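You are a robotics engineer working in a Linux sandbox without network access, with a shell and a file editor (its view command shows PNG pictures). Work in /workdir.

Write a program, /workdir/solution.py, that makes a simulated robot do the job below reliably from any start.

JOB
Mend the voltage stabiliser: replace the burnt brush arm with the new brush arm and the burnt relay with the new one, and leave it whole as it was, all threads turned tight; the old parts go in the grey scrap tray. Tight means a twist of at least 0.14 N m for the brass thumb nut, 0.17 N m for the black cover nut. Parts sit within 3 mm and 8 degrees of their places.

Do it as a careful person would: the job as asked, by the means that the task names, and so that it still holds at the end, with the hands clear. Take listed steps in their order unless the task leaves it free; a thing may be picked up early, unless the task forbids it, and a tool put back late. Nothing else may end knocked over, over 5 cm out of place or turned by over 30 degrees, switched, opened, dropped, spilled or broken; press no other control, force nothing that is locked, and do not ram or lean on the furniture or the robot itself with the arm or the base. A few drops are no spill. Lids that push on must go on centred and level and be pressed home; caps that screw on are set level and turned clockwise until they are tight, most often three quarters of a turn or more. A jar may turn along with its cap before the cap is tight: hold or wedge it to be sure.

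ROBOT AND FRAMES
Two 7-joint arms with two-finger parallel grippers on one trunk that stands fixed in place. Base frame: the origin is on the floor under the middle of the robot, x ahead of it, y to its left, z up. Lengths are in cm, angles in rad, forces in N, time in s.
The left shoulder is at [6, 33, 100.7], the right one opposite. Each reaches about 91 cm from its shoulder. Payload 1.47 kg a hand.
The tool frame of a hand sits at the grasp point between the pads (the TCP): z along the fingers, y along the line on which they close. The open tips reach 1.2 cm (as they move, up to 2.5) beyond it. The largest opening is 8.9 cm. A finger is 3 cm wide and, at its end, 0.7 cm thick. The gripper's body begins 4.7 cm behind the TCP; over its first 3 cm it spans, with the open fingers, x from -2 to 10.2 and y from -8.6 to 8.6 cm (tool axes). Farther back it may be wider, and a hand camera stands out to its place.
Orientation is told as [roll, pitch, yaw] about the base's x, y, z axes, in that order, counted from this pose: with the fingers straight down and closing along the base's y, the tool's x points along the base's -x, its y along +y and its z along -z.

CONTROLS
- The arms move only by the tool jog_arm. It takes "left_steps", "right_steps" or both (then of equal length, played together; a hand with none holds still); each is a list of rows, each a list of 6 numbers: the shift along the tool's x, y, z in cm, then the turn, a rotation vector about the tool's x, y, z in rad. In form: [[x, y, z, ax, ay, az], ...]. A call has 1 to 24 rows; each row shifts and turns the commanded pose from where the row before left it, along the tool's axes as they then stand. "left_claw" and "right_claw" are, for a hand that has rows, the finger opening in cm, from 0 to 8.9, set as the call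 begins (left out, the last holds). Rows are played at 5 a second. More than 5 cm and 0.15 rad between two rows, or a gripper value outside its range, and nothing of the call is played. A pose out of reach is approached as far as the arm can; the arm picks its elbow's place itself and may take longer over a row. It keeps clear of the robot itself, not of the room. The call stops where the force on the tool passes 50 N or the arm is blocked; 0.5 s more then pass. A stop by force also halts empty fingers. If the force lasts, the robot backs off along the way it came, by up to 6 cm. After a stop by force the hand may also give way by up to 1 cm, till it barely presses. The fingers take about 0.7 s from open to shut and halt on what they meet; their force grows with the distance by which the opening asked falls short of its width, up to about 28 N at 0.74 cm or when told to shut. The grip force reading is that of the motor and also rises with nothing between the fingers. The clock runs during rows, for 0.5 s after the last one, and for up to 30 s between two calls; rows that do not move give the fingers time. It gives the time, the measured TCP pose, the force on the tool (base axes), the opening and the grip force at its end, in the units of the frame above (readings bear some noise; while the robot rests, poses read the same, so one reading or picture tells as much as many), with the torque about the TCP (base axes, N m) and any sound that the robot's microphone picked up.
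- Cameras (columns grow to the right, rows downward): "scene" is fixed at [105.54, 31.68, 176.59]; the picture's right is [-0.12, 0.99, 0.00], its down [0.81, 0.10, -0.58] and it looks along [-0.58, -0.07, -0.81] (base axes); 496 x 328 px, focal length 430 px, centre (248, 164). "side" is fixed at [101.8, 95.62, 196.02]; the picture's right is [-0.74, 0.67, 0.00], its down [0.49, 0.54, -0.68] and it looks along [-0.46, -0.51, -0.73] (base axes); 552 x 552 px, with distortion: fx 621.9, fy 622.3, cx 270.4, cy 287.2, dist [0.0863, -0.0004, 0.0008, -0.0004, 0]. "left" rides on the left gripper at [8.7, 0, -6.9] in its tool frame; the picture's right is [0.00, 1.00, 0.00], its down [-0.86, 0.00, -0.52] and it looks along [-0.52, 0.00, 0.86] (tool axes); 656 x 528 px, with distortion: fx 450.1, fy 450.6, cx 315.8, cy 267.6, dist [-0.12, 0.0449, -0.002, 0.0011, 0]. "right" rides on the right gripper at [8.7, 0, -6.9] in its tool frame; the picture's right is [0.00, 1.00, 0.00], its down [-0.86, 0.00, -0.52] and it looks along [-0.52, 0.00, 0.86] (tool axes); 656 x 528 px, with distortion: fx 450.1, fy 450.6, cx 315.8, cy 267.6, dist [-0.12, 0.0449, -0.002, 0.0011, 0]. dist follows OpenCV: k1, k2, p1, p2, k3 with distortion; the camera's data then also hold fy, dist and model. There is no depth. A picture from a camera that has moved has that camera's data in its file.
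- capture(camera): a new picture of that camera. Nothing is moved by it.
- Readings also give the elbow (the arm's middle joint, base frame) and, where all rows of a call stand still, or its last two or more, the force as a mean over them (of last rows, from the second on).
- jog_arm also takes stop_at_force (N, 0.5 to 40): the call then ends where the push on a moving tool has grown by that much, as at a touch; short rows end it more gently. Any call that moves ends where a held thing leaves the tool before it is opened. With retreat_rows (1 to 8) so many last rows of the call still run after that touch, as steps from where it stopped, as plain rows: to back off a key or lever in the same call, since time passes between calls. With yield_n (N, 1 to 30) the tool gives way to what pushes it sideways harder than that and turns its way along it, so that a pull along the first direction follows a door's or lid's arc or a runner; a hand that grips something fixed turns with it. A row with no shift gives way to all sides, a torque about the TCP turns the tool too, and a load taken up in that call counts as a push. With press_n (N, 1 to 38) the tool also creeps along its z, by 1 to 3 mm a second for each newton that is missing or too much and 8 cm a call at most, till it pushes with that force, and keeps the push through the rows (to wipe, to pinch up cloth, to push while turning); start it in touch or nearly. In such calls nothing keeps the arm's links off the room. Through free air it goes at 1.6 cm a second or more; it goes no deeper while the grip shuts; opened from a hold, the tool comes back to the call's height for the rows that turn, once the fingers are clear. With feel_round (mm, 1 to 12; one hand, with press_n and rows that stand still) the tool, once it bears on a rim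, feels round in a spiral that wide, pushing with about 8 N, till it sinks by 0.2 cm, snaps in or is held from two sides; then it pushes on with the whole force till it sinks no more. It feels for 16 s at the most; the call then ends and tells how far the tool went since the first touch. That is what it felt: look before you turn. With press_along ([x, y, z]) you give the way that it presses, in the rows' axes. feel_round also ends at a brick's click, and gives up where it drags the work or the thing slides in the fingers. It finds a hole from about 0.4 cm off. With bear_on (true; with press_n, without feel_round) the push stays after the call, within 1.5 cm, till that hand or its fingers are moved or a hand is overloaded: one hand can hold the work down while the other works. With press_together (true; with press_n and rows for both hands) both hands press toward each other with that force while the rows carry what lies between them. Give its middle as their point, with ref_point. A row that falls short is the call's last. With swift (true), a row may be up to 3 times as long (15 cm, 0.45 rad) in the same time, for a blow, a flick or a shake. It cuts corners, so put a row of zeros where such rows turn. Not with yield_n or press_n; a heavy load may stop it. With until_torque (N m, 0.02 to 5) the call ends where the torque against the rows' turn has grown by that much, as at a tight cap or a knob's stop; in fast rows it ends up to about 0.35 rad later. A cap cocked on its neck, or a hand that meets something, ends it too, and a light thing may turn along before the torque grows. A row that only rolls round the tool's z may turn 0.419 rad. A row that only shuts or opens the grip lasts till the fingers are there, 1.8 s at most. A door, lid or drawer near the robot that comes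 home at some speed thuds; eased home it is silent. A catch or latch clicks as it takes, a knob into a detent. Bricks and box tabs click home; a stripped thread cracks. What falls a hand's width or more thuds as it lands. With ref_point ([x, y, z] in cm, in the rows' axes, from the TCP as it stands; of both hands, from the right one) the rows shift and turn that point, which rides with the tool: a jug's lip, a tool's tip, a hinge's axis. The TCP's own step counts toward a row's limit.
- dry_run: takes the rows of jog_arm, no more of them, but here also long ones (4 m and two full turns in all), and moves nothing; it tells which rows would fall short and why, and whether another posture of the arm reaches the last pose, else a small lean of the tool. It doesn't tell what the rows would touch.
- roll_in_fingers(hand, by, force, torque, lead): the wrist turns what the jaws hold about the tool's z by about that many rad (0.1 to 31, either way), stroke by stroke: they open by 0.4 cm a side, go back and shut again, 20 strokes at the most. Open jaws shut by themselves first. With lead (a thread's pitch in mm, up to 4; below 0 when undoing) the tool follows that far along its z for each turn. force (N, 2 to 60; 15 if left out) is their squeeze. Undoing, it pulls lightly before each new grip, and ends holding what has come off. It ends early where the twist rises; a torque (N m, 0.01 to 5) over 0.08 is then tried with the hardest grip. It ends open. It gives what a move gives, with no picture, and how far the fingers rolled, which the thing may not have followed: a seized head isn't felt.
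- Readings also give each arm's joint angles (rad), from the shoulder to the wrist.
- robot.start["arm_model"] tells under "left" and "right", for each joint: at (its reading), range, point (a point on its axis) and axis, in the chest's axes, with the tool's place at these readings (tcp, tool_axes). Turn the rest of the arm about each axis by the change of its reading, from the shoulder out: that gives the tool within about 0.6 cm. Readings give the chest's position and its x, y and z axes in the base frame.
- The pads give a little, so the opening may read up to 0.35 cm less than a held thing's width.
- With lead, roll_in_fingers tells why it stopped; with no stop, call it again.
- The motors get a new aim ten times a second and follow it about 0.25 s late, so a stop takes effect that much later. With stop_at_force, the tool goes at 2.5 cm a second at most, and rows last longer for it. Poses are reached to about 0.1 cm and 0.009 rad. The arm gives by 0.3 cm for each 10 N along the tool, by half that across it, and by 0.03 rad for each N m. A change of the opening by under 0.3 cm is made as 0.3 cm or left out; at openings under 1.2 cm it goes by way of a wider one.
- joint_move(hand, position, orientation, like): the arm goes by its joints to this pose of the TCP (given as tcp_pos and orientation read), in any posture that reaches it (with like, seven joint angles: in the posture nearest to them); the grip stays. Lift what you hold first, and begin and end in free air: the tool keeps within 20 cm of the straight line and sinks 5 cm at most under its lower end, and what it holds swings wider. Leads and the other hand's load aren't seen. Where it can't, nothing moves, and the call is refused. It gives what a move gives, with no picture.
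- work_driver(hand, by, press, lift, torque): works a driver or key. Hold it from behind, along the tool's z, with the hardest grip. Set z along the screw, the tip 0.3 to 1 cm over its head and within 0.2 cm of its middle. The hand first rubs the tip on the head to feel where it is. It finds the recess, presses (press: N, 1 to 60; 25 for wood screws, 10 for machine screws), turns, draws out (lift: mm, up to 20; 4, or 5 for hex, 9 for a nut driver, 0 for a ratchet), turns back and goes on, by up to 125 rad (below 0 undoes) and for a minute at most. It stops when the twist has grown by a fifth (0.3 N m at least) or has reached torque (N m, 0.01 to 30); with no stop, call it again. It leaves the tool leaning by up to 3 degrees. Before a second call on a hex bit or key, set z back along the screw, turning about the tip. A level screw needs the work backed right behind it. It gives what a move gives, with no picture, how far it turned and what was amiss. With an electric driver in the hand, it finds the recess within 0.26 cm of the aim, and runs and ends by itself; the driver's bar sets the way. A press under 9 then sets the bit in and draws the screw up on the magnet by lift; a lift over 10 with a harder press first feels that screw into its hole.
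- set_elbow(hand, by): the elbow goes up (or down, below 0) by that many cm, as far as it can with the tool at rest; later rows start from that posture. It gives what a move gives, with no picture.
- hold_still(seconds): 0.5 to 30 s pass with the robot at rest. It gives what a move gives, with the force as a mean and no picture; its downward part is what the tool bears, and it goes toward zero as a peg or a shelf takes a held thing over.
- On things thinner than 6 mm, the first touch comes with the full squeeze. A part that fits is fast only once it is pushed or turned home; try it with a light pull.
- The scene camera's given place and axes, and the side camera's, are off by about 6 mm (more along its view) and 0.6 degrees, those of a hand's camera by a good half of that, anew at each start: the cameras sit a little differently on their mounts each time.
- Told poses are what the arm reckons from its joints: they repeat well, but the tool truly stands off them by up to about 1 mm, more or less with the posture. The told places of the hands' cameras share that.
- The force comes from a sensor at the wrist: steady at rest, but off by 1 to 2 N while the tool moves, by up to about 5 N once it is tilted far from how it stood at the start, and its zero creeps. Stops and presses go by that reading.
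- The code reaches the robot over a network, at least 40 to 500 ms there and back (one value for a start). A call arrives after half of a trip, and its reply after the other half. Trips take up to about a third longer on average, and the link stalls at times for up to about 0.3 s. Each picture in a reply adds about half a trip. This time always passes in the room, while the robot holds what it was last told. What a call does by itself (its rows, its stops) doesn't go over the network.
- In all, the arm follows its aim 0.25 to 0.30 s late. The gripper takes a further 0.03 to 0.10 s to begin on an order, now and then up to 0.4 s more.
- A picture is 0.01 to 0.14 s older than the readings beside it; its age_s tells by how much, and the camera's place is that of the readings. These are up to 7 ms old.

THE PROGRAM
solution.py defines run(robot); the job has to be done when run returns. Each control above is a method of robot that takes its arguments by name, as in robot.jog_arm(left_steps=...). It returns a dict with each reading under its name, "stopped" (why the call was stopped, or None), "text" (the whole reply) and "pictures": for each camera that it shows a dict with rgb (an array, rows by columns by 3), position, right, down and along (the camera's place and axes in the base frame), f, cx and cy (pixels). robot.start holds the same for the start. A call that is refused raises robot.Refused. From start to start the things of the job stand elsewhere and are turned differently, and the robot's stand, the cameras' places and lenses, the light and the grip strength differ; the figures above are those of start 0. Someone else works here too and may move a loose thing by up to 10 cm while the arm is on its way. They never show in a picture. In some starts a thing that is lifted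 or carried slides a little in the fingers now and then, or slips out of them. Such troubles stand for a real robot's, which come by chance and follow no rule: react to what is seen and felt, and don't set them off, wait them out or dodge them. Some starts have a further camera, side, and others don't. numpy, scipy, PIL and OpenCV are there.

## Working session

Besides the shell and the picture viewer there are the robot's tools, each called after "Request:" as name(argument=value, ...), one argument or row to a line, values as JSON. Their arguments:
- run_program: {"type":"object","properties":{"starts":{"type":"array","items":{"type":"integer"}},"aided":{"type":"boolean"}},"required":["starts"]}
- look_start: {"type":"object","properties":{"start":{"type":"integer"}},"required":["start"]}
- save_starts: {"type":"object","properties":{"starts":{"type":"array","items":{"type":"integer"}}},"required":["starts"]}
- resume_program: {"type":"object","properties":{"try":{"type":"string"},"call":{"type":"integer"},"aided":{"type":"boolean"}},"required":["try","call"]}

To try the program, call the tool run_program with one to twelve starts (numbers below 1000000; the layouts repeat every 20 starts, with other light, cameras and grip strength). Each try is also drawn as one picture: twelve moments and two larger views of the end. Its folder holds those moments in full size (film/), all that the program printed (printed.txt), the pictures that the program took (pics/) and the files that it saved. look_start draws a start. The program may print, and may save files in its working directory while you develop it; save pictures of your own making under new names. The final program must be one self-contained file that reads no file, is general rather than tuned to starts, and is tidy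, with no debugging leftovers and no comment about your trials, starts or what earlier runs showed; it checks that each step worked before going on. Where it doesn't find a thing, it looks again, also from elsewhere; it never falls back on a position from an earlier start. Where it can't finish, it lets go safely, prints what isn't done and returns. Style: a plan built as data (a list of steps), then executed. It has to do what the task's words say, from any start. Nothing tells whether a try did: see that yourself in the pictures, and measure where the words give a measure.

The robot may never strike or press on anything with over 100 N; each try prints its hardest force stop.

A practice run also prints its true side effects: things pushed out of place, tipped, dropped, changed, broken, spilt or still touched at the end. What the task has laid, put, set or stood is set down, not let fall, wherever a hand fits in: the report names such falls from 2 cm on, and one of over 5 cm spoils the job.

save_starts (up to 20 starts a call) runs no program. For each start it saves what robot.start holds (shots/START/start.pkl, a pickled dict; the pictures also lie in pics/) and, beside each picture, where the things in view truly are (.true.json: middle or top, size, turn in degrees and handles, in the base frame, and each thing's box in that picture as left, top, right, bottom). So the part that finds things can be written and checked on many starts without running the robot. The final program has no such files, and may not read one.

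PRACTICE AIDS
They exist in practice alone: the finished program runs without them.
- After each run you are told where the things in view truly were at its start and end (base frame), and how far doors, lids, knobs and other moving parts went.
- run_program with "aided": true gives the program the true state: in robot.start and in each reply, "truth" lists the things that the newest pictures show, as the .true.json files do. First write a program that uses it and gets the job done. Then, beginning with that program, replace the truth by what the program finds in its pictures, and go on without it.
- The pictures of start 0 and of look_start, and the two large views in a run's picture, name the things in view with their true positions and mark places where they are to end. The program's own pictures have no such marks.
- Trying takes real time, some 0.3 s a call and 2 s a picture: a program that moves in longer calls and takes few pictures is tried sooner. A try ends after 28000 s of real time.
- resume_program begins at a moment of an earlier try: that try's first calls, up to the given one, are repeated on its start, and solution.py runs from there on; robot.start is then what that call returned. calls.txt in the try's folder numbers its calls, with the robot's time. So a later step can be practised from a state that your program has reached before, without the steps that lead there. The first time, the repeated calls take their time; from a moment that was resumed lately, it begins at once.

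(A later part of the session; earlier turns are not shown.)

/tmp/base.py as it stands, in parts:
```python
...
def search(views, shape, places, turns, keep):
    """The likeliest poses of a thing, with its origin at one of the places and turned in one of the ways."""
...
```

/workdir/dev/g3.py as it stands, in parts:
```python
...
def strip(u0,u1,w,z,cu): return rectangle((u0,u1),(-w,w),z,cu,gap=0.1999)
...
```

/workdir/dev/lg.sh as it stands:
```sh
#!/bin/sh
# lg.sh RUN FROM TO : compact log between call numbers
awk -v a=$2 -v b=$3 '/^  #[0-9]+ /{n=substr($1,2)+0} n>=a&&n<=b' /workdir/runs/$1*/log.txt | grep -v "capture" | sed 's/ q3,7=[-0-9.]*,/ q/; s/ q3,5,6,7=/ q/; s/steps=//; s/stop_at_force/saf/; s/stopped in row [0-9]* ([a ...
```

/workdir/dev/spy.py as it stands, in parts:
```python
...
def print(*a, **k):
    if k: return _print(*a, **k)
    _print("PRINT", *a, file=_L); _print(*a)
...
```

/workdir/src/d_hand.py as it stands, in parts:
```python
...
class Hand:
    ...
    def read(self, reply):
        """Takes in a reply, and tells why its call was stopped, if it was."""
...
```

```bash
cd /workdir && cat dev/spy.py | head -150; cat dev/x7.py dev/x9.py dev/x13.py
```

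```text
# ================= development wrapper
import pickle as _pk, base64 as _b64, sys as _sys, types as _types, time as _time, traceback as _tb
np.set_printoptions(precision=2, suppress=True, linewidth=200)
_mod = _types.ModuleType("solmod"); _sys.modules["solmod"] = _mod
for _c in (Pose, Linkage, Hand, Bench, Job, Samples, Grip, Shape, Relief):
    _c.__module__ = "solmod"; _c.__qualname__ = _c.__name__; setattr(_mod, _c.__name__, _c)
_L = open("log.txt", "w", buffering=1)
_S = dict(n=0, t=0, truth={}, job=None, views=[], cpu=_time.process_time())
def _sp(p): return "None" if p is None else f"({p.p[0]:.2f},{p.p[1]:.2f},{p.p[2]:.2f} y{np.degrees(p.yaw):.1f} t{np.degrees(p.tilt):.1f})"
def _log(*a): _print(*a, file=_L)
class _Spy:
    def __init__(s, robot): s.r = robot; s.start = robot.start; s.Refused = robot.Refused
    def __getattr__(s, name):
        f = getattr(s.r, name)
        def call(**kw):
            cpu = _time.process_time() - _S["cpu"]
            if cpu > 1.5: _log(f"     cpu {cpu:.1f}")
            try: rep = f(**kw)
            except s.r.Refused as e:
                _log(f"  #{_S['n']} {name} REFUSED {e}"); raise
            _S["n"] += 1; _S["t"] = rep.get("time", _S["t"])
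            h = kw.get("hand") or ("right" if "right_steps" in kw else "left")
            a = {k.replace(h + "_", ""): (f"{len(v)}:{np.round(np.sum(v, 0), 2).tolist()}".replace(" ", "").replace("0.0,", "0,").replace("-0,", "0,") if k.endswith("steps") else np.round(v, 2).tolist() if isinstance(v, (list, float)) else v) for k, v in kw.items() if k not in ("like", "orientation", "position", "hand")}
            out = ""
            if h + "_tcp_pos" in rep:
                g = lambda k: str(rep.get(h + "_" + k)).replace(" ", "")
                out = f"{h[0]} p{g('tcp_pos')} F{g('mean force') if h + '_mean force' in rep else g('contact_force')} Tz{rep[h + '_wrist_torque'][2]} w{g('width')} q3,5,6,7={','.join(str(round(rep[h + '_joint angles'][k], 2)) for k in (2, 4, 5, 6))}"
            extra = " | ".join(l for l in rep.get("text", "").split("\n") if l and not l.startswith(("left_", "right_", "chest", "time", "left joints", "right joints"))) if name != "capture" else ""
            who = [fr.name for fr in _tb.extract_stack()[-7:-1] if fr.name not in ("_run_code", "_run_module_as_main", "_pr", "jog", "follow", "arrive", "call", "<listcomp>", "run", "attempt", "<module>")][-2:]
            _log(f"  #{_S['n']} t{_S['t']} {'>'.join(who)} {name if name != 'jog_arm' else ''} {' '.join(f'{k}={v}' for k, v in a.items())} -> {out} {'STOP' if rep.get('stopped') else ''} {extra[:260]}")
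            if name == "capture":
                pic = rep["pictures"][kw["camera"]]; job = _S["job"]
                hand = getattr(job, kw["camera"], None)
                _S["views"].append(dict(n=_S["n"], cam=kw["camera"], pic={k: v for k, v in pic.items() if k != "rgb"}, opening=hand and hand.opening, gain=hand and hand.gain, mount=hand and hand.mount.copy(),
                    lens=hand and (LENS.p, LENS.R), at={k: (p.p, p.R) for k, p in job.at.items()}, held=job.held, grasp=job.grasp and (job.grasp.p, job.grasp.R), truth=rep.get("truth"), level=job.level, fitted=set(job.fitted)))
                for t in rep.get("truth") or []:
                    if "centre" in t and t["name"].split()[-1] in ("nut", "arm", "relay", "cover", "stabiliser", "tray"):
                        key = t["name"]; val = (*t["centre"], t["yaw"], t["tilt"]); old = _S["truth"].setdefault(key, [])
                        if val not in old[-3:]: old.append(val); _log("       TRUE", key, *val)
            _S["cpu"] = _time.process_time()
            return rep
        return call
_match = match
def match(views, shape, starts, *a, **k):
    pose, grade = _match(views, shape, starts, *a, **k)
    name = [n for n, s in SHAPES.items() if s is shape]
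    _log(f"     match {name[0] if name else '?'} n{len(starts)} {_sp(starts[0]) if starts else ''} -> {_sp(pose)} mid{(pose @ shape.middle).round(2).tolist() if pose else ''} g{grade:.2f}")
    return pose, grade
_check = Job.check_grasp
def _cg(self, view):
    old, seen = self.grasp, self.outline; now = seen and self.held_outline(view, seen); m = SHAPES[self.held].middle
    _check(self, view)
    _log("     GRASP", self.held, seen and (seen @ m - old @ m).round(2), now and (now @ m - seen @ m).round(2), now and np.degrees(rotvec(now.R @ seen.R.T)[1]).round(1), "CHANGED" if self.grasp is not old else "")
Job.check_grasp = _cg
_proud = Job.proud
def _pr(self, name):
    v = _proud(self, name); _log("     PROUD", name, round(v, 2)); return v
Job.proud = _pr
_print = print
def print(*a, **k):
    if k: return _print(*a, **k)
    _print("PRINT", *a, file=_L); _print(*a)
def _hook(job, index, step):
    _S["job"] = job
    _log(f"STEP {index} {step} call {_S['n']} t{_S['t']} level {job.level:.2f} mount {np.round(job.left.mount, 4).tolist()}")
    r = job.robot
    job.robot = job.left.robot = job.right.robot = None
    open(f"ck{index:02d}_{_S['n']}.pkl", "wb").write(_pk.dumps((index, _S["n"], job)))
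    job.robot = job.left.robot = job.right.robot = r
    _pk.dump(_S["views"], open("views.pkl", "wb"))
def _init(self, *a):
    Exception.__init__(self, *a)
    _log("TROUBLE", *a, "@", ">".join(fr.name for fr in _tb.extract_stack()[-7:-1])); _print(f"T#{_S['n']}", *a)
Trouble.__init__ = _init
def run(robot):
    spy = _Spy(robot); first = 0; step = ('extra',)
    if CHECKPOINT:
        first, _S["n"], job = _pk.loads(_b64.b64decode(CHECKPOINT))
        job.robot = job.left.robot = job.right.robot = spy
        for o, d in ((job, dict(outline=None, doubts=0, hand=job.left, bumps=[])), (job.left, dict(aim=None, rest=np.zeros(3))), (job.right, dict(aim=None, rest=np.zeros(3)))): o.__dict__.update({**d, **o.__dict__})
        first = FIRST if FIRST is not None else first
    else:
        job = Job(spy)
    try:
        _S['job'] = job
        if 'before' in globals(): before(job)
        for index, step in list(enumerate(PLAN))[first:LAST]:
            _hook(job, index, step)
            trouble = attempt(job, *step)
            if trouble:
                print("GAVE UP", index, step, trouble); attempt(job, "recover"); attempt(job, "withdraw"); break
        else:
            _hook(job, len(PLAN) if LAST is None else LAST, "end")
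            if "extra" in globals(): extra(job)
    except Exception as e:
        _log(_tb.format_exc()); _print("FAILED", step, repr(e)[:200])
    _pk.dump(_S["views"], open("views.pkl", "wb"))
    spy.hold_still(seconds=0.5)
    _print("calls", _S["n"], "time", _S["t"])

# forced drops (practice only)
import zlib as _z
_D = dict(at=None, rng=None)
def _arm_drop(seconds): _D["wait"] = seconds; _D["at"] = None
_getattr = _Spy.__getattr__
def _ga(s, name):
    call = _getattr(s, name)
    if name != "jog_arm": return call
    def jog(**kw):
        job = _S["job"]
        if "left_steps" in kw and job and job.held and job.left.load and _D.get("wait") is not None and job.held not in job.fitted:
            if _D["at"] is None: _D["at"] = _S["t"] + _D["wait"]
            rows = kw["left_steps"]; k = int((_D["at"] - _S["t"]) * 5)
            if k < len(rows) + 4:
                _D["wait"] = None
                if k > 0: call(**{**kw, "left_steps": rows[:k]})
                _log("FORCED DROP", job.held); _print("drop", job.held, _S["n"])
                call(left_steps=[STILL] * 2, left_claw=job.left.opening + 0.6)
                rep = call(left_steps=[STILL] * 2, left_claw=0.0); rep["stopped"] = "the held thing left the tool"
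                return rep
        return call(**kw)
    return jog
_Spy.__getattr__ = _ga
def _rng(job):
    if _D["rng"] is None: _D["rng"] = np.random.default_rng(_z.crc32(np.array(job.robot.start["pictures"]["scene"]["position"]).tobytes()))
    return _D["rng"]

# whole job with forced drops at random moments of some carries
N_DROPS = 3
ONLY = None
_keep = Job.keep
_D["step"] = None; _D["plan"] = None
_hook0 = _hook
def _hook(job, index, step):
    _hook0(job, index, step); _D["step"] = index; _D["wait"] = None
    if _D["plan"] is None:
        rng = _rng(job); steps = ONLY or [4, 5, 6, 8, 9, 10, 11, 12, 13, 14, 15, 16]
        _D["plan"] = {int(k): float(rng.uniform(0.5, 9)) for k in rng.choice(steps, min(N_DROPS, len(steps)), replace=False)}
        _log("DROP PLAN", _D["plan"])
def _kp(self, name, grip):
    _keep(self, name, grip)
    if _D["step"] in _D["plan"]: _arm_drop(_D["plan"].pop(_D["step"]))
Job.keep = _kp

# resume after a drop: the named part is astray near a place
def before(job):
    for h in (job.left, job.right):
        try: h.read(job.robot.hold_still(seconds=0.5))
        except Trouble: pass
    job.fitted.discard(NAME); job.astray.add(NAME); job.at[NAME] = Pose(PLACE); job.left.claw(3)
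```

```bash
cd /workdir && cat > dev/pl.py <<'EOF'
import re,glob,sys
for f in sorted(glob.glob('/workdir/runs/0[2-9]*/log.txt')):
    L=open(f).read().split('\n'); out=None; prev=None
    for l in L:
        m=re.search(r'p\[([-\d.]+),([-\d.]+),([-\d.]+)\] F\[([-\d.]+),([-\d.]+),([-\d.]+)\]',l)
        if not m: 
            if out is not None and ('TROUBLE' in l or 'PROUD' in l):
                print(f.split('/')[3][:12],' '.join(out), l.strip()[:40] if 'TROUB' in l else l.split()[-1]); out=None
            continue
        z=float(m[3]); F=float(m[6])
        if 'plug_in>feel' in l:
            g=prev-1.3; out=[f"t{z-g:.2f}"]; snap=False; first=True
        elif out is not None and 'plug_in>press' in l: out.append(f"p{z-g:.2f}{'S' if 'STOP' in l else ''}")
        elif out is not None and 'plug_in>bear' in l:
            if first: out.append(f"b{z-g:.2f}"); first=False
            if 'snap' in l: out.append(f"({lz-g:.2f}/{lF:.0f})snap{z-g:.2f}")
            lz,lF=z,F
        elif out is not None and 'plug_in>relax' in l: out.append(f"end{z-g:.2f}")
        prev=z
EOF
python dev/pl.py
```

```text
027_start7 t0.49 p0.49 p0.27 p2.09 TROUBLE the new relay is not home @ _run
029_start7 t0.69 p0.52 b0.53 (0.29/32)snap0.00 end-0.02 0.07
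030_start104 t0.77 p0.72 p0.49 b0.49 (0.32/24)snap0.03 end-0.16 0.05
030_start106 t0.69 p0.53S p0.39 b0.40 (0.32/22)snap0.01 end-0.13 0.06
030_start108 t0.65 p0.34 b0.34 (0.30/22)snap-0.04 end-0.09 0.01
030_start109 t0.74 p0.47 b0.51 (0.28/28)snap-0.06 end-0.20 0.01
030_start115 t0.66 p0.30S b0.30 (0.28/18)snap0.10 end-0.06 -0.04
031_start132 t0.01 b-0.03 end-0.23 0.66
031_start132 t0.85 p0.59 p0.59 p0.59S TROUBLE the new relay does not find its 
031_start132 t0.76 p0.62 p0.60 p0.77 TROUBLE the new relay does not find its 
031_start134 t0.69 p0.35S b0.35 (0.25/18)snap-0.03 end-0.19 -0.01
031_start136 t0.76 p0.53S p0.47 b0.47 (0.31/25)snap0.03 end-0.14 0.0
032_start141 t0.78 p0.63 p0.63 p0.59 b0.60 (0.39/27)snap0.04 end-0.08 -0.02
032_start144 t1.08 p0.84 p0.73 p0.71 TROUBLE the new relay does not find its 
032_start144 t0.61 p0.51S p0.37 b0.38 (0.29/23)snap0.01 end-0.16 -0.04
032_start145 t0.04 b0.02 end-0.07 0.65
032_start145 t0.03 b-0.08 end-0.17 0.64
032_start145 t-0.10 b-0.11 end-0.21 0.66
032_start145 t0.04 b0.04 end-0.06 0.68
032_start145 t0.08 b0.07 end-0.15 0.69
032_start145 t-0.02 b-0.02 end-0.08 0.7
032_start150 t0.75 p0.57S p0.52 b0.53 (0.29/30)snap-0.04 end-0.24 -0.01
032_start151 t0.66 p0.46 b0.47 (0.25/25)snap-0.07 end-0.11 -0.01
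033_start142 t0.71 p0.34 b0.34 (0.32/17)snap0.10 end-0.05 -0.02
033_start143 t0.42 b0.42 (0.05/23)snap-0.21 end-0.21 0.06
033_start147 t0.76 p0.60S p0.53 b0.54 (0.40/25)snap0.07 end0.02 0.0
033_start149 t0.74 p0.48 b0.49 (0.31/23)snap-0.01 end-0.16 0.02
033_start157 t0.69 p0.41 b0.41 (0.31/22)snap-0.02 end-0.13 -0.05
034_start165 t0.70 p0.30 b0.30 (0.27/19)snap-0.02 end-0.12 0.01
034_start172 t0.78 p0.56 b0.56 (0.44/22)snap0.09 end0.05 -0.02
034_start174 t0.80 p0.46 b0.46 (0.32/25)snap0.04 end-0.07 -0.03
034_start176 t0.80 p0.55S b0.56 (0.33/19)snap0.14 end0.06 -0.0
039_start165 t0.62 p0.34 b0.33 (0.26/21)snap-0.09 end-0.11 0.01
041_start301 t0.62 p0.48 b0.50 (0.27/30)snap-0.14 end-0.17 0.04
041_start302 t0.73 p0.38 b0.38 (0.36/20)snap0.03 end-0.01 0.02
041_start303 t0.69 p0.36S b0.36 (0.25/19)snap-0.04 end-0.18 -0.03
041_start305 t0.63 p0.51S p0.42 b0.42 (0.24/26)snap-0.08 end-0.34 -0.11
041_start307 t0.62 p0.37 b0.39 (0.22/26)snap-0.16 end-0.20 -0.04
041_start314 t0.66 p0.52S p0.35 b0.35 (0.31/20)snap0.01 end-0.15 -0.04
041_start315 t0.58 p0.31 b0.31 (0.29/17)snap0.05 end-0.19 0.03
042_start314 t0.78 p0.54S p0.44S b0.45 (0.36/20)snap0.04 end-0.01 -0.02
042_start316 t0.77 p0.50 b0.50 (0.42/21)snap0.05 end0.03 0.01
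042_start320 t0.67 p0.49 b0.51 (0.30/26)snap-0.07 end-0.10 -0.02
042_start324 t0.75 p0.41 b0.41 (0.36/21)snap0.04 end-0.03 0.05
042_start333 t0.75 p0.57S p0.49 b0.50 (0.29/26)snap-0.01 end-0.12 -0.0
043_start310 t0.71 p0.55 p0.54 b0.55 (0.32/32)snap-0.04 end-0.14 0.09
043_start323 t0.70 p0.50 b0.50 (0.35/25)snap0.00 end-0.04 0.03
043_start326 t0.80 p0.35 b0.35 (0.34/18)snap0.09 end-0.03 0.09
043_start327 t0.76 p0.44 b0.44 (0.39/20)snap0.06 end0.01 0.08
043_start329 t0.70 p0.47S p0.38 b0.38 (0.25/24)snap-0.05 end-0.18 0.0
043_start331 t1.29 p1.33 p1.36 p1.32 TROUBLE the new relay does not find its 
043_start331 t0.68 p0.42S p0.41 b0.45 (0.19/28)snap-0.15 end-0.22 -0.02
043_start335 t0.75 p0.56 p0.56 p0.59 b0.61 (0.37/24)snap0.04 end-0.01 0.06
043_start337 t0.79 p0.53S p0.43 b0.43 (0.36/21)snap0.07 end-0.01 0.09
043_start339 t0.69 p0.44 b0.44 (0.34/23)snap-0.01 end-0.04 0.05
044_start338 t0.78 p0.42 b0.42 (0.25/24)snap-0.08 end-0.13 -0.02
049_start338 t0.68 p0.40S p0.32 b0.33 (0.24/22)snap-0.08 end-0.17 0.03
051_start400 t0.75 p0.57 p0.58 b0.58 (0.36/24)snap0.06 end-0.05 0.03
051_start401 t0.70 p0.52 b0.54 (0.33/27)snap-0.03 end-0.06 0.07
051_start406 t1.30 p1.28S p1.25 p1.29 TROUBLE the new relay does not find its 
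051_start409 t0.74 p0.56 b0.56 (0.35/27)snap-0.01 end-0.04 -0.01
051_start411 t0.61 p0.33 b0.32 (0.24/22)snap-0.08 end-0.14 0.0
051_start412 t1.30 p1.32 p1.34 p1.31S TROUBLE the new relay does not find its 
051_start413 t0.62 p0.29 b0.30 (0.24/19)snap-0.04 end-0.25 -0.01
051_start417 t0.85 p0.69S p0.69 p0.70 TROUBLE the new relay does not find its 
051_start417 t0.90 p0.76 p0.79 p0.90 TROUBLE the new relay does not find its 
051_start417 t0.60 p0.50S p0.50S p0.50S TROUBLE the new relay does not find its 
051_start417 t0.65 p0.50S p0.53S p0.43 b0.44 (0.26/26)snap-0.04 end-0.21 -0.04
```

```bash
cd /workdir && sh dev/lg.sh 051_start406 526 575 220 | grep -v "match chassis"
```

```text
 #526 t962.4 reach>settle 1:[-0.02,-0.07,0] > p[65.01,-8.28,81.5] F[0.6,0.5,-0.5] Tz0.0 w3.2 q0.35,-0.2,1.17,-1.07 
 #527 t963.3 reach>settle 1:[0.04,0,0.02] > p[64.99,-8.42,81.47] F[0.5,0.6,-0.6] Tz0.0 w3.2 q0.36,-0.2,1.15,-1.06 
 #528 t964.5 shut_on>claw 1:[0] claw=0.0 > p[65.0,-8.41,81.47] F[0.49,0.71,-0.53] Tz0.0 w2.08 q0.36,-0.2,1.15,-1.06 
 TRUE new relay 64.9 -8.7 79.0 -98.0 0
 match new relay n4 (64.98,-8.73,77.68 y-98.0 t0.3) -> (64.95,-8.90,77.92 y-98.0 t0.2) mid[64.95, -8.9, 79.57] g0.77
 #530 t966.4 lift_out>feel 4:[0.17,0,-1.19] saf=9 > p[64.99,-8.39,82.64] F[0.5,0.5,-0.8] Tz-0.01 w2.08 q0.36,-0.2,1.17,-1.06 
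FORCED DROP new relay
 #531 t967.8 travel>move 2:[0] claw=2.68 > p[65.0,-8.39,82.67] F[0.37,0.73,-0.5] Tz0.0 w2.68 q0.36,-0.2,1.18,-1.06 
 #532 t969.1 travel>move 2:[0] claw=0.0 > p[65.01,-8.39,82.67] F[0.41,0.72,-0.39] Tz-0.01 w2.08 q0.36,-0.2,1.17,-1.06 
TROUBLE the part slipped from the fingers @ travel>move>arrive>follow>jog>read
PRINT Trying again, because the part slipped from the fingers.
 #533 t970.4 recover 3:[0] > p[65.0,-8.39,82.67] F[0.46,0.74,-0.41] Tz0.0 w2.08 q0.36,-0.2,1.17,-1.06 
 #534 t972.6 recover>feel 7:[0.32,0.21,-2.99] saf=15 > p[64.79,-8.21,85.69] F[0.6,1.0,-0.7] Tz0.01 w2.08 q0.36,-0.19,1.23,-1.06 
 #535 t974.9 present>travel 8:[-17.18,6.9,-4.19,0.11,-0.01,-0.82] > p[53.98,7.92,87.58] F[0.4,0.6,-0.3] Tz0.0 w2.08 q0.26,-0.02,0.73,-0.4 
 TRUE new relay 54.0 7.6 83.8 -51.0 1
 #537 t976.8 descend>travel 2:[0.02,-0.07,0.06] > p[54.05,7.93,87.55] F[0.7,0.6,-0.6] Tz-0.01 w2.08 q0.26,-0.01,0.72,-0.41 
 #538 t978.5 descend>feel 5:[-0.34,-0.01,2.3,0,-0.01,-0.0] saf=7 > p[54.03,7.93,85.19] F[0.6,0.9,-0.3] Tz-0.01 w2.08 q0.25,-0.04,0.67,-0.39 
 TRUE new relay 54.1 7.8 81.5 -50.0 1
 match new relay n4 (54.24,7.60,81.62 y-50.1 t0.7) -> (54.47,7.33,81.12 y-50.1 t2.8) mid[54.42, 7.39, 82.77] g0.27
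 match new relay n4 (54.24,7.60,81.62 y-50.1 t0.7) -> (54.47,7.33,81.12 y-50.1 t2.8) mid[54.42, 7.39, 82.77] g0.27
 GRASP new relay [ 0.21 -0. -0.2 ] None None 
 #540 t980.4 present>move 3:[-0.08,0.05,0.85,0,0,0.01] > p[54.06,7.99,84.81] F[-4.2,5.0,9.4] Tz0.0 w2.08 q0.25,-0.04,0.66,-0.39 
 #541 t981.5 present>move 2:[0,0.11,0.48] > p[54.05,7.97,84.72] F[-5.9,6.7,15.2] Tz0.0 w2.08 q0.25,-0.04,0.66,-0.39 
 #542 t982.5 present>settle 1:[0,0.09,0.39,0,0.01,-0.0] > p[54.09,7.97,84.62] F[-7.8,9.4,19.4] Tz0.0 w2.12 q0.25,-0.04,0.65,-0.39 
 #543 t983.4 present>settle 1:[-0.01,0.09,0.2] > p[54.15,7.88,84.5] F[-5.8,8.9,19.5] Tz-0.01 w2.12 q0.25,-0.03,0.65,-0.4 
 #544 t984.3 present>settle 1:[-0.06,0.07,0.09] > p[54.11,7.88,84.26] F[-4.1,9.7,17.6] Tz0.07 w2.12 q0.25,-0.04,0.64,-0.39 heard: snap
 #545 t985.7 present>tare 3:[0] > p[54.11,7.87,84.26] F[-4.53,9.21,17.81] Tz0.04 w2.12 q0.25,-0.04,0.64,-0.39 
 #546 t987.1 plug_in>feel 13:[-0.23,0.08,1.21] saf=3 > p[54.1,7.87,84.26] F[0.1,1.3,0.3] Tz-0.01 w2.12 q0.25,-0.04,0.64,-0.39 STOP 
 #547 t993.4 plug_in>press 2:[0] press_n=8 press_along=[-0.14, 0.01, 0.99] feel_round=2 > p[53.96,7.98,84.24] F[-1.16,1.32,6.73] Tz-0.02 w2.12 q0.26,-0.04,0.58,-0.4 STOP the left tool went since the first touch: [-0.15, 
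 #548 t994.9 plug_in>ease_off 4:[0.2,0.06,0.03] > p[53.99,7.94,84.24] F[-1.56,3.92,0.85] Tz-0.02 w2.12 q0.25,-0.05,0.59,-0.39 
 #549 t996.5 plug_in>ease_off 4:[0.15,0.03,0.02] > p[54.01,7.93,84.24] F[-3.17,5.7,2.09] Tz-0.01 w2.12 q0.25,-0.04,0.6,-0.39 
 #550 t998.0 plug_in>ease_off 4:[0.09,0.03,0.01] > p[54.03,7.89,84.26] F[-4.51,7.04,3.15] Tz-0.01 w2.12 q0.25,-0.04,0.61,-0.39 
 #551 t1015.2 plug_in>press 2:[0] press_n=8 press_along=[-0.16, 0.02, 0.99] feel_round=4 > p[54.02,8.1,84.21] F[-0.73,1.26,7.12] Tz-0.05 w2.12 q0.28,0.01,0.57,-0.44 the left tool went since the first touch: [-0.01, 0.21,
 #552 t1016.7 plug_in>ease_off 4:[0.21,0.05,0.04] > p[54.03,8.08,84.21] F[-8.28,3.85,5.95] Tz-0.07 w2.12 q0.27,0.01,0.58,-0.43 
 #553 t1018.2 plug_in>ease_off 4:[0.04,0.16,0.01] > p[54.02,8.07,84.21] F[-6.23,4.66,5.32] Tz-0.07 w2.12 q0.27,0.0,0.58,-0.43 
 #554 t1019.8 plug_in>ease_off 4:[0.06,0.11,0.01] > p[54.02,8.05,84.21] F[-6.45,6.39,5.72] Tz-0.04 w2.12 q0.27,-0.0,0.58,-0.42 
 #555 t1036.7 plug_in>press 2:[0] press_n=8 press_along=[-0.18, -0.0, 0.98] feel_round=4 > p[54.01,8.32,84.25] F[-1.22,0.75,7.03] Tz-0.08 w2.12 q0.3,0.08,0.54,-0.48 the left tool went since the first touch: [0.0, 0.26, 0
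 #556 t1038.3 plug_in>ease_off 4:[0.21,0.08,0.05] > p[54.02,8.29,84.25] F[-10.98,0.94,8.22] Tz-0.13 w2.12 q0.3,0.07,0.55,-0.48 
 #557 t1039.8 plug_in>ease_off 4:[0.05,0.26,0.02] > p[54.01,8.29,84.27] F[-10.39,3.35,8.32] Tz-0.15 w2.12 q0.29,0.06,0.55,-0.47 
 #558 t1041.4 plug_in>ease_off 4:[0.01,0.21,0.01] > p[53.98,8.28,84.27] F[-8.06,4.51,7.68] Tz-0.16 w2.12 q0.29,0.06,0.54,-0.46 
TROUBLE the new relay does not find its slots @ _run_module_as_main>_run_code><module>>run>attempt>plug_in
PRINT Trying again, because the new relay does not find its slots.
 #559 t1042.7 recover 3:[0] > p[53.98,8.28,84.27] F[-8.08,4.44,7.69] Tz-0.14 w2.12 q0.29,0.06,0.54,-0.46 
 #560 t1044.4 recover>feel 7:[0.65,0.08,-2.93] saf=15 > p[54.05,8.28,84.24] F[0.0,1.4,-5.0] Tz0.0 w2.12 q0.29,0.05,0.54,-0.45 STOP 
 #561 t1046.1 travel>move 4:[0.74,0.09,-3.32] > p[53.66,8.73,86.44] F[0.2,5.7,-20.9] Tz-0.34 w2.12 q0.3,0.07,0.61,-0.47 
 #562 t1047.4 travel>move 3:[0.83,0.03,-1.05,0,0.01,-0.01] > p[53.92,8.24,88.13] F[-1.6,4.6,-22.0] Tz0.0 w2.12 q0.3,0.07,0.65,-0.44 
 #563 t1050.6 descend>travel 12:[1.01,-14.63,1.97,0.23,-0.03,-1.45] > p[58.45,22.77,87.22] F[-3.6,-6.0,11.6] Tz-0.01 w2.12 q0.02,-0.15,0.72,0.96 heard: pop
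 #564 t1052.0 descend>travel 3:[-0.04,-1.3,1.49,0.03,-0.01,-0.0] > p[58.42,22.8,87.2] F[-1.3,-17.6,28.2] Tz0.0 w2.12 q0.02,-0.16,0.72,0.95 
TROUBLE the left hand did not get through @ recover>park>set_down>descend>travel>arrive
PRINT Trying again, because the left hand did not get through.
 #565 t1053.3 recover 3:[0] > p[58.42,22.81,87.2] F[-1.34,-17.46,28.25] Tz-0.05 w2.12 q0.02,-0.16,0.72,0.95 
 #566 t1055.4 recover>feel 7:[0.47,0.08,-2.96] saf=15 > p[57.91,24.08,87.71] F[2.2,-5.7,-3.1] Tz-0.12 w2.12 q0.02,-0.14,0.77,0.92 
 #567 t1057.0 descend>travel 3:[-0.81,0.1,4.91,0,0.01,-0.0] > p[58.6,23.72,86.99] F[-2.5,-0.6,3.1] Tz0.02 w2.12 q-0.0,-0.21,0.74,1.01 STOP stops so far: 1, the hardest at 65 N | 
TROUBLE the left hand did not get through @ recover>park>set_down>descend>travel>arrive
PRINT Trying again, because the left hand did not get through.
 #568 t1058.3 recover 3:[0] > p[58.6,23.72,86.99] F[-3.02,-0.4,3.76] Tz0.03 w2.12 q-0.0,-0.21,0.74,1.0 stops so far: 1, the hardest at 65 N
 #569 t1060.4 recover>feel 7:[0.53,-0.03,-2.95] saf=15 > p[58.7,23.83,89.95] F[0.4,0.7,-0.1] Tz0.0 w2.12 q0.0,-0.19,0.81,0.99 stops so far: 1, the hardest at 65 N
 #570 t1062.0 descend>travel 4:[-1.84,-0.54,7.01,-0.01,-0.04,0.01] > p[58.22,23.29,86.33] F[0.6,-1.2,0.4] Tz0.02 w2.12 q0.01,-0.18,0.72,0.97 STOP stops so far: 2, the hardest at 118 N | 
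TROUBLE the left hand did not get through @ recover>park>set_down>descend>travel>arrive
PRINT Trying again, because the left hand did not get through.
 #571 t1063.4 recover 3:[0] > p[58.22,23.29,86.32] F[0.81,-1.18,-0.32] Tz0.01 w2.12 q0.01,-0.18,0.73,0.97 stops so far: 2, the hardest at 118 N
 #572 t1065.5 recover>feel 7:[0.47,0.01,-2.96] saf=15 > p[58.2,23.4,89.31] F[0.4,0.6,-0.4] Tz0.0 w2.08 q0.01,-0.17,0.8,0.96 stops so far: 2, the hardest at 118 N
 #573 t1067.2 descend>travel 4:[-0.98,-0.61,6.5,0,-0.02,-0.0] > p[58.31,23.49,86.51] F[-0.7,0.3,2.8] Tz0.05 w2.08 q-0.01,-0.2,0.73,1.0 STOP stops so far: 3, the hardest at 118 N | 
TROUBLE the left hand did not get through @ recover>park>set_down>descend>travel>arrive
PRINT GAVE UP 13 ('plug_in', 'new relay') the left hand did not get through
 #574 t1068.5 recover 3:[0] > p[58.32,23.49,86.51] F[-1.44,0.18,3.49] Tz0.05 w2.08 q-0.01,-0.2,0.74,1.0 stops so far: 3, the hardest at 118 N
 #575 t1070.7 recover>feel 7:[0.51,-0.04,-2.96] saf=15 > p[58.34,23.55,89.37] F[0.5,0.7,-0.5] Tz0.0 w2.08 q-0.0,-0.19,0.81,0.98 stops so far: 3, the hardest at 118 N
```

```bash
cd /workdir && cat dev/off.py dev/sub.py; sed -n '/^def match/,/^def spot/p' src/b_vision.py
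```

```text
import pickle,time,glob,sys,json
for f in sorted(glob.glob('/workdir/src/?_*.py')): exec(compile(open(f).read(),f,'exec'))
from PIL import Image,ImageDraw
np.set_printoptions(precision=3,suppress=True,linewidth=160)
def load(run): return pickle.load(open(f'/workdir/runs/{run}/shots.pkl','rb'))
import types
def gain_of(d,cam):
    j=json.load(open(f'{d}/pics/000_{cam}.json')); rgb=np.array(Image.open(f'{d}/pics/000_{cam}.png').convert('RGB'))
    v=View({**j,'rgb':rgb}); cam_in_tool=Pose([8.7,0,-6.9],np.array([[0,1,0],[-.857,0,-.516],[-.516,0,.857]]).T); tool=v.told@cam_in_tool.inverse()
    return finger_gain(v.hide_fingers(tool,8.89))
def mkview(s,mount=None,run='007_start0'):
    h=s['cam']; st=s['state']
    if h not in('left','right'): return room_view(s['pic'])
    v=View(s['pic'],mount,gain_of('/workdir/runs/'+run,h))
    return v.hide_fingers(Pose(st[h+'_tcp_pos'],Rotation.from_euler('xyz',st[h+'_orientation']).as_matrix()@DOWN),st[h+'_width'])
def tru(shots,name):
    for s in shots:
        for t in s['truth'] or []:
            if t['name']==name: return t
def draw(view,items,scale=1,crop=None,mask=True):
    im=np.clip(view.rgb,0,255).astype(np.uint8).copy()
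    if mask: im[view.clear==0]=im[view.clear==0]//2+np.array([0,0,60],np.uint8)
    x0,y0=0,0
    if crop is not None:
        if np.isscalar(crop):
            o,p=items[0]; c=view.project(p@o.points.mean(0)); x0,y0=int(np.clip(c[0]-crop/2,0,max(0,im.shape[1]-crop))),int(np.clip(c[1]-crop/2,0,max(0,im.shape[0]-crop))); crop=(x0,y0,x0+crop,y0+crop)
        x0,y0=crop[:2]; im=im[crop[1]:crop[3],crop[0]:crop[2]]
    im=cv2.resize(im,None,fx=scale,fy=scale,interpolation=cv2.INTER_CUBIC if scale>=1 else cv2.INTER_AREA)
    for o,p in items:
        if p is None: continue
        px=view.project(p@o.points)[o.shown(view,p)]
        for x,y in (px-[x0,y0]+0.5)*scale-0.5: cv2.circle(im,(int(round(x)),int(round(y))),1 if scale>1.5 else 0,(0,255,255),-1)
    return im
def sheet(ims,cols,name='/workdir/pics/m.png',labels=None):
    h=max(i.shape[0] for i in ims);w=max(i.shape[1] for i in ims)
    W=Image.new('RGB',(w*cols,h*((len(ims)+cols-1)//cols)))
    for k,i in enumerate(ims):
        im=Image.fromarray(i)
        if labels: ImageDraw.Draw(im).text((3,3),str(labels[k]),fill=(255,255,0))
        W.paste(im,(k%cols*w,k//cols*h))
    W.save(name)
def sp(p): return 'None' if p is None else f"({p.p[0]:.2f},{p.p[1]:.2f},{p.p[2]:.2f} y{np.degrees(p.yaw):.1f} t{np.degrees(p.tilt):.1f})"
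def views(run,only=None):
    """[(meta, View)] of a logged run"""
    d=glob.glob(f'/workdir/runs/{run}')[0]; M=pickle.load(open(d+'/views.pkl','rb')); out=[]
    J=[(f,json.load(open(f))) for f in sorted(glob.glob(d+'/pics/*.json'),key=lambda f:int(f.split('/')[-1].split('_')[0])) if 'true' not in f and '/000_' not in f]
    k=0; G={}
    for m in M:
        while not (J[k][0].endswith(m['cam']+'.json') and np.allclose(J[k][1]['position'],m['pic']['position'],atol=0.006)): k+=1
        k+=1
        if only is not None and m['n'] not in only: continue
        rgb=np.array(Image.open(J[k-1][0][:-4]+'png').convert('RGB'))
        if m['lens']:
            v=View({**m['pic'],'rgb':rgb},m['mount'],(m['gain'] if 'gain' in m else gain_of(d,m['cam']))); v.hide_fingers(v.told@LENS.inverse(),m['opening'])
        else: v=room_view({**m['pic'],'rgb':rgb})
        m['at']={k_:Pose(*p) for k_,p in m['at'].items()}; m['grasp']=m['grasp'] and Pose(*m['grasp'])
        v.m=m; out.append(v)
    return out
def parts(view,marks,pose):
    px=view.project(pose@marks.points); c=view.sees(px)&marks.shown(view,pose); v=view.materials(marks.cue,px)
    return {k:(round(float(v[(marks.cue==k)&c].mean()),2) if ((marks.cue==k)&c).any() else None,int(((marks.cue==k)&c).sum())) for k in sorted(set(marks.cue))}
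def chroma(c):
    t=c.sum()+40; return f"[{t-40:3.0f} w{(c[0]-c[1])/t:+.3f} y{(c[1]-c[2])/t:+.3f}]"

def fitgeom(views,make,g,pose,free=(0,1,5),reaches=(6,4,3,2,2),calibrate=False,fixed=()):
    from scipy.optimize import least_squares
    keys=[k for k in g if k not in fixed]; free=list(free); g=dict(g)
    for reach in reaches:
        o=make(**g); tr=[trace(v,o,pose,reach) for v in views]; n=len(o.points)
        def un(x):
            gg={**g,**{k:g[k]+d for k,d in zip(keys,x)}}
            st=np.zeros(6); st[free]=x[len(keys):len(keys)+len(free)]
            return gg,pose.nudged(st)
        def res(x):
            gg,p=un(x); pts=make(**gg).points
            if len(pts)!=n: pts=o.points
            return np.concatenate([w*np.sum(nn*(v.project(p@pts[i],v.told.nudged(v.mount+(x[-6:] if calibrate else 0)))-f),1) for v,(i,f,nn,w) in zip(views,tr)]+[x*0.5])
        r=least_squares(res,np.zeros(len(keys)+len(free)+6*calibrate),loss='cauchy',f_scale=max(.4,reach/6),diff_step=None)
        g,pose=un(r.x)
        if calibrate: views[0].mount+=r.x[-6:]
    return {k:round(float(v),3) for k,v in g.items()},pose,np.median(np.abs(r.fun))
NAMES={'voltage stabiliser':'chassis','new brush arm':'new arm','red steel cover':'cover','new relay':'new relay','brass thumb nut':'brass nut','black cover nut':'first cover nut','burnt brush arm':'burnt arm','burnt relay':'burnt relay','green spares tray':'spares tray','grey scrap tray':'scrap tray'}
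def truths(v):
    out=[]
    for t in v.m['truth'] or []:
        if t['name'] in NAMES and 'centre' in t and t['tilt']<3:
            n=NAMES[t['name']]; c=true_centre(n); R=rot_z(np.radians(t['yaw']))
            out.append((n,Pose(np.array(t['centre'])-R@c,R)))
    return out
def hidden(v):
    if v.m['held']: v.hide(v.tool@v.m['grasp']@SHAPES[v.m['held']].points)
    return v
def ortho(v,frame,z,xr,yr,s=28):
    xs,ys=np.arange(xr[0],xr[1],1/s),np.arange(yr[1],yr[0],-1/s)
    P=np.dstack([*np.meshgrid(xs,ys),np.full((len(ys),len(xs)),z)])
    px=v.project(frame@P).astype(np.float32)
    im=np.clip(cv2.remap(v.rgb,px,None,cv2.INTER_CUBIC)*1.15,0,255).astype(np.uint8)
    for x in range(int(np.ceil(xr[0])),int(xr[1])+1):
        for y in range(int(np.ceil(yr[0])),int(yr[1])+1):
            cv2.circle(im,(int((x-xr[0])*s),int((yr[1]-y)*s)),2 if x%5==0 and y%5==0 else 1,(255,0,255) if x==0 or y==0 else (0,255,255),-1)
    return im
def true_centre(n):
    P=SHAPES[n].points; return (P.min(0)+P.max(0))/2
def sub(f,a,b):
    f=f if '/' in f else __import__('glob').glob(f'/workdir/src/{f}*.py')[0]
    s=open(f).read(); assert s.count(a)==1,(f,s.count(a),a); open(f,'w').write(s.replace(a,b))
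def match(views, shape, starts, free=(0, 1, 5), slack=0.3, seen=0.3, axes=None, alike=(-0.6, 0.2)):
    """The best fit from some starting poses that are off by about `slack`, with its grade from 0 to 1.

    The grade drops where less than the share `seen` of the thing is in the pictures, and over the
    range `alike` of its likeness.
    """
    best = (None, 0.0)
    for start in starts:
        spins = shape.period == 0 and abs(start.R[2, 2]) > 0.9
        reach = np.clip(slack * views[0].focal[0] / length(views[0].camera.p - start.p), 3, 24)
        pose, share, visible = fit(views, shape.edges, start, [axis for axis in free if axis != 5 or not spins],
                                   np.geomspace(reach, 2, 5).round(), axes)
        looks = best_two([likeness(view, shape.marks, pose)[0] for view in views])
        grade = share * min(visible / seen, 1) * ramp(looks, *alike)
        if grade > best[1] and abs(pose.p[2] - start.p[2]) < max(1.5 * slack, 1):
            best = (pose, grade)
    return best


def around(pose, by):
    """A pose and four others beside it."""
    return [pose.shifted([x, y, 0]) for x, y in ((0, 0), (by, 0), (-by, 0), (0, by), (0, -by))]


def lattice(span, step, heights=(0.0,)):
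    steps = np.arange(-int(span / step), int(span / step) + 1) * step
    return np.stack(np.meshgrid(steps, steps, heights), -1).reshape(-1, 3)


NEARBY = lattice(0.8, 0.4, (-0.5, 0, 0.5))


def spot(view, shape, seed, span, free=(0, 1, 5), vacant=None):
```

```bash
cd /workdir && grep -h -B2 "GRASP" runs/04[1-3]*/log.txt runs/051*/log.txt | grep GRASP | awk '{ $1=""; print }' | grep -c . ; grep -H "GRASP" runs/0[345]*/log.txt | grep "None" | sed 's/runs.//; s/.log.txt: */ /' | awk '{print}' | cut -c1-100 | head -70
```

```text
261
030_start101 GRASP burnt arm None None None 
030_start104 GRASP brass nut None None None 
030_start104 GRASP new relay [ 0.01 -0.    0.06] None None 
030_start104 GRASP first cover nut None None None 
030_start104 GRASP second cover nut None None None 
030_start106 GRASP brass nut None None None 
030_start106 GRASP first cover nut None None None 
030_start106 GRASP second cover nut None None None 
030_start108 GRASP brass nut None None None 
030_start108 GRASP cover None None None 
030_start108 GRASP first cover nut None None None 
030_start108 GRASP second cover nut None None None 
030_start109 GRASP brass nut None None None 
030_start110 GRASP burnt arm None None None 
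030_start115 GRASP burnt arm None None None 
030_start115 GRASP brass nut None None None 
030_start115 GRASP first cover nut [-1.03  0.    0.87] None None 
030_start115 GRASP second cover nut None None None 
031_start120 GRASP brass nut None None None 
031_start121 GRASP burnt arm None None None 
031_start121 GRASP new arm [-0.16  0.    0.29] None None 
031_start123 GRASP burnt arm None None None 
031_start127 GRASP burnt arm None None None 
031_start131 GRASP burnt arm [-0.17 -0.    0.19] None None 
031_start134 GRASP burnt arm None None None 
031_start136 GRASP burnt relay None None None 
031_start136 GRASP new arm None None None 
032_start141 GRASP burnt arm [-0.06  0.    0.01] None None 
032_start141 GRASP brass nut None None None 
032_start141 GRASP first cover nut None None None 
032_start141 GRASP second cover nut [ 0.38  0.   -0.29] None None 
032_start144 GRASP brass nut None None None 
032_start144 GRASP first cover nut None None None 
032_start144 GRASP second cover nut None None None 
032_start145 GRASP brass nut None None None 
032_start150 GRASP burnt arm None None None 
032_start150 GRASP brass nut None None None 
032_start150 GRASP burnt relay None None None 
032_start150 GRASP first cover nut None None None 
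032_start150 GRASP second cover nut [-0.34 -0.    0.31] None None 
032_start151 GRASP brass nut None None None 
032_start151 GRASP first cover nut None None None 
032_start151 GRASP second cover nut None None None 
033_start142 GRASP brass nut None None None 
033_start142 GRASP first cover nut None None None 
033_start142 GRASP second cover nut None None None 
033_start143 GRASP burnt arm None None None 
033_start143 GRASP brass nut None None None 
033_start143 GRASP first cover nut None None None 
033_start143 GRASP second cover nut None None None 
033_start147 GRASP brass nut None None None 
033_start147 GRASP first cover nut None None None 
033_start147 GRASP second cover nut None None None 
033_start149 GRASP brass nut None None None 
033_start149 GRASP first cover nut None None None 
033_start149 GRASP second cover nut None None None 
033_start157 GRASP brass nut None None None 
033_start157 GRASP first cover nut None None None 
033_start157 GRASP second cover nut None None None 
034_start165 GRASP brass nut None None None 
034_start165 GRASP first cover nut None None None 
034_start165 GRASP second cover nut None None None 
034_start170 GRASP burnt arm None None None 
034_start172 GRASP new arm None None None 
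034_start172 GRASP brass nut None None None 
034_start172 GRASP first cover nut None None None 
034_start172 GRASP second cover nut None None None 
034_start173 GRASP brass nut None None None 
034_start173 GRASP brass nut None None None 
034_start173 GRASP brass nut None None None 
```

```bash
cd /workdir && python - <<'EOF'
import re,glob
n=0
for f in sorted(glob.glob('runs/0[345]*/log.txt')):
    L=open(f).read().split('\n'); prev=None
    for l in L:
        m=re.search(r'F\[([-\d.]+),([-\d.]+),([-\d.]+)\]',l)
        if not m: continue
        F=[float(x) for x in m.groups()]
        if 'descend>' in l: prev=F
        if 'present>tare' in l:
            n+=1
            if max(abs(a-b) for a,b in zip(F,prev))>1.5: print(f[5:17],l.split()[0],prev,F)
print(n)
EOF
grep -h "recover>feel" runs/0[345]*/log.txt | grep -c STOP; grep -H "recover>feel" runs/0[345]*/log.txt | grep STOP | cut -c1-150; grep -c "did not get through" runs/0[345]*/log.txt | grep -v ":0"
```

```text
041_start314 #713 [-0.4, 1.3, -0.5] [-0.14, 0.49, 1.26]
043_start329 #681 [0.0, 0.5, -1.4] [-2.75, 1.48, -0.99]
043_start331 #530 [-0.3, -0.4, 0.6] [-8.04, 6.12, 28.25]
051_start406 #545 [0.6, 0.9, -0.3] [-4.53, 9.21, 17.81]
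051_start412 #502 [-0.2, 0.0, -0.1] [-3.09, 2.49, 16.34]
334
4
runs/041_start310/log.txt:  #167 t340.6 recover>feel  steps=7:[0,-0.01,-3.0,0,0,0.0] stop_at_force=15 -> l p[57.32,15.21,87.8] F[2.1,-0.5,0.5] Tz-0.07
runs/041_start310/log.txt:  #194 t388.9 recover>feel  steps=7:[-0.01,-0.01,-3.0,0,0,0.0] stop_at_force=15 -> l p[56.26,14.61,87.64] F[-4.6,1.9,0.2] Tz
runs/051_start406/log.txt:  #560 t1044.4 recover>feel  steps=7:[0.65,0.08,-2.93,0,0,0.0] stop_at_force=15 -> l p[54.05,8.28,84.24] F[0.0,1.4,-5.0] Tz0
runs/051_start412/log.txt:  #513 t931.6 recover>feel  steps=7:[0.02,0.04,-3.0,0,0,0.0] stop_at_force=15 -> l p[44.44,17.58,84.0] F[-4.1,0.8,-2.9] Tz0.
runs/031_start123/log.txt:4
runs/031_start134/log.txt:1
runs/045_start338/log.txt:4
runs/051_start406/log.txt:30
runs/051_start412/log.txt:2
```

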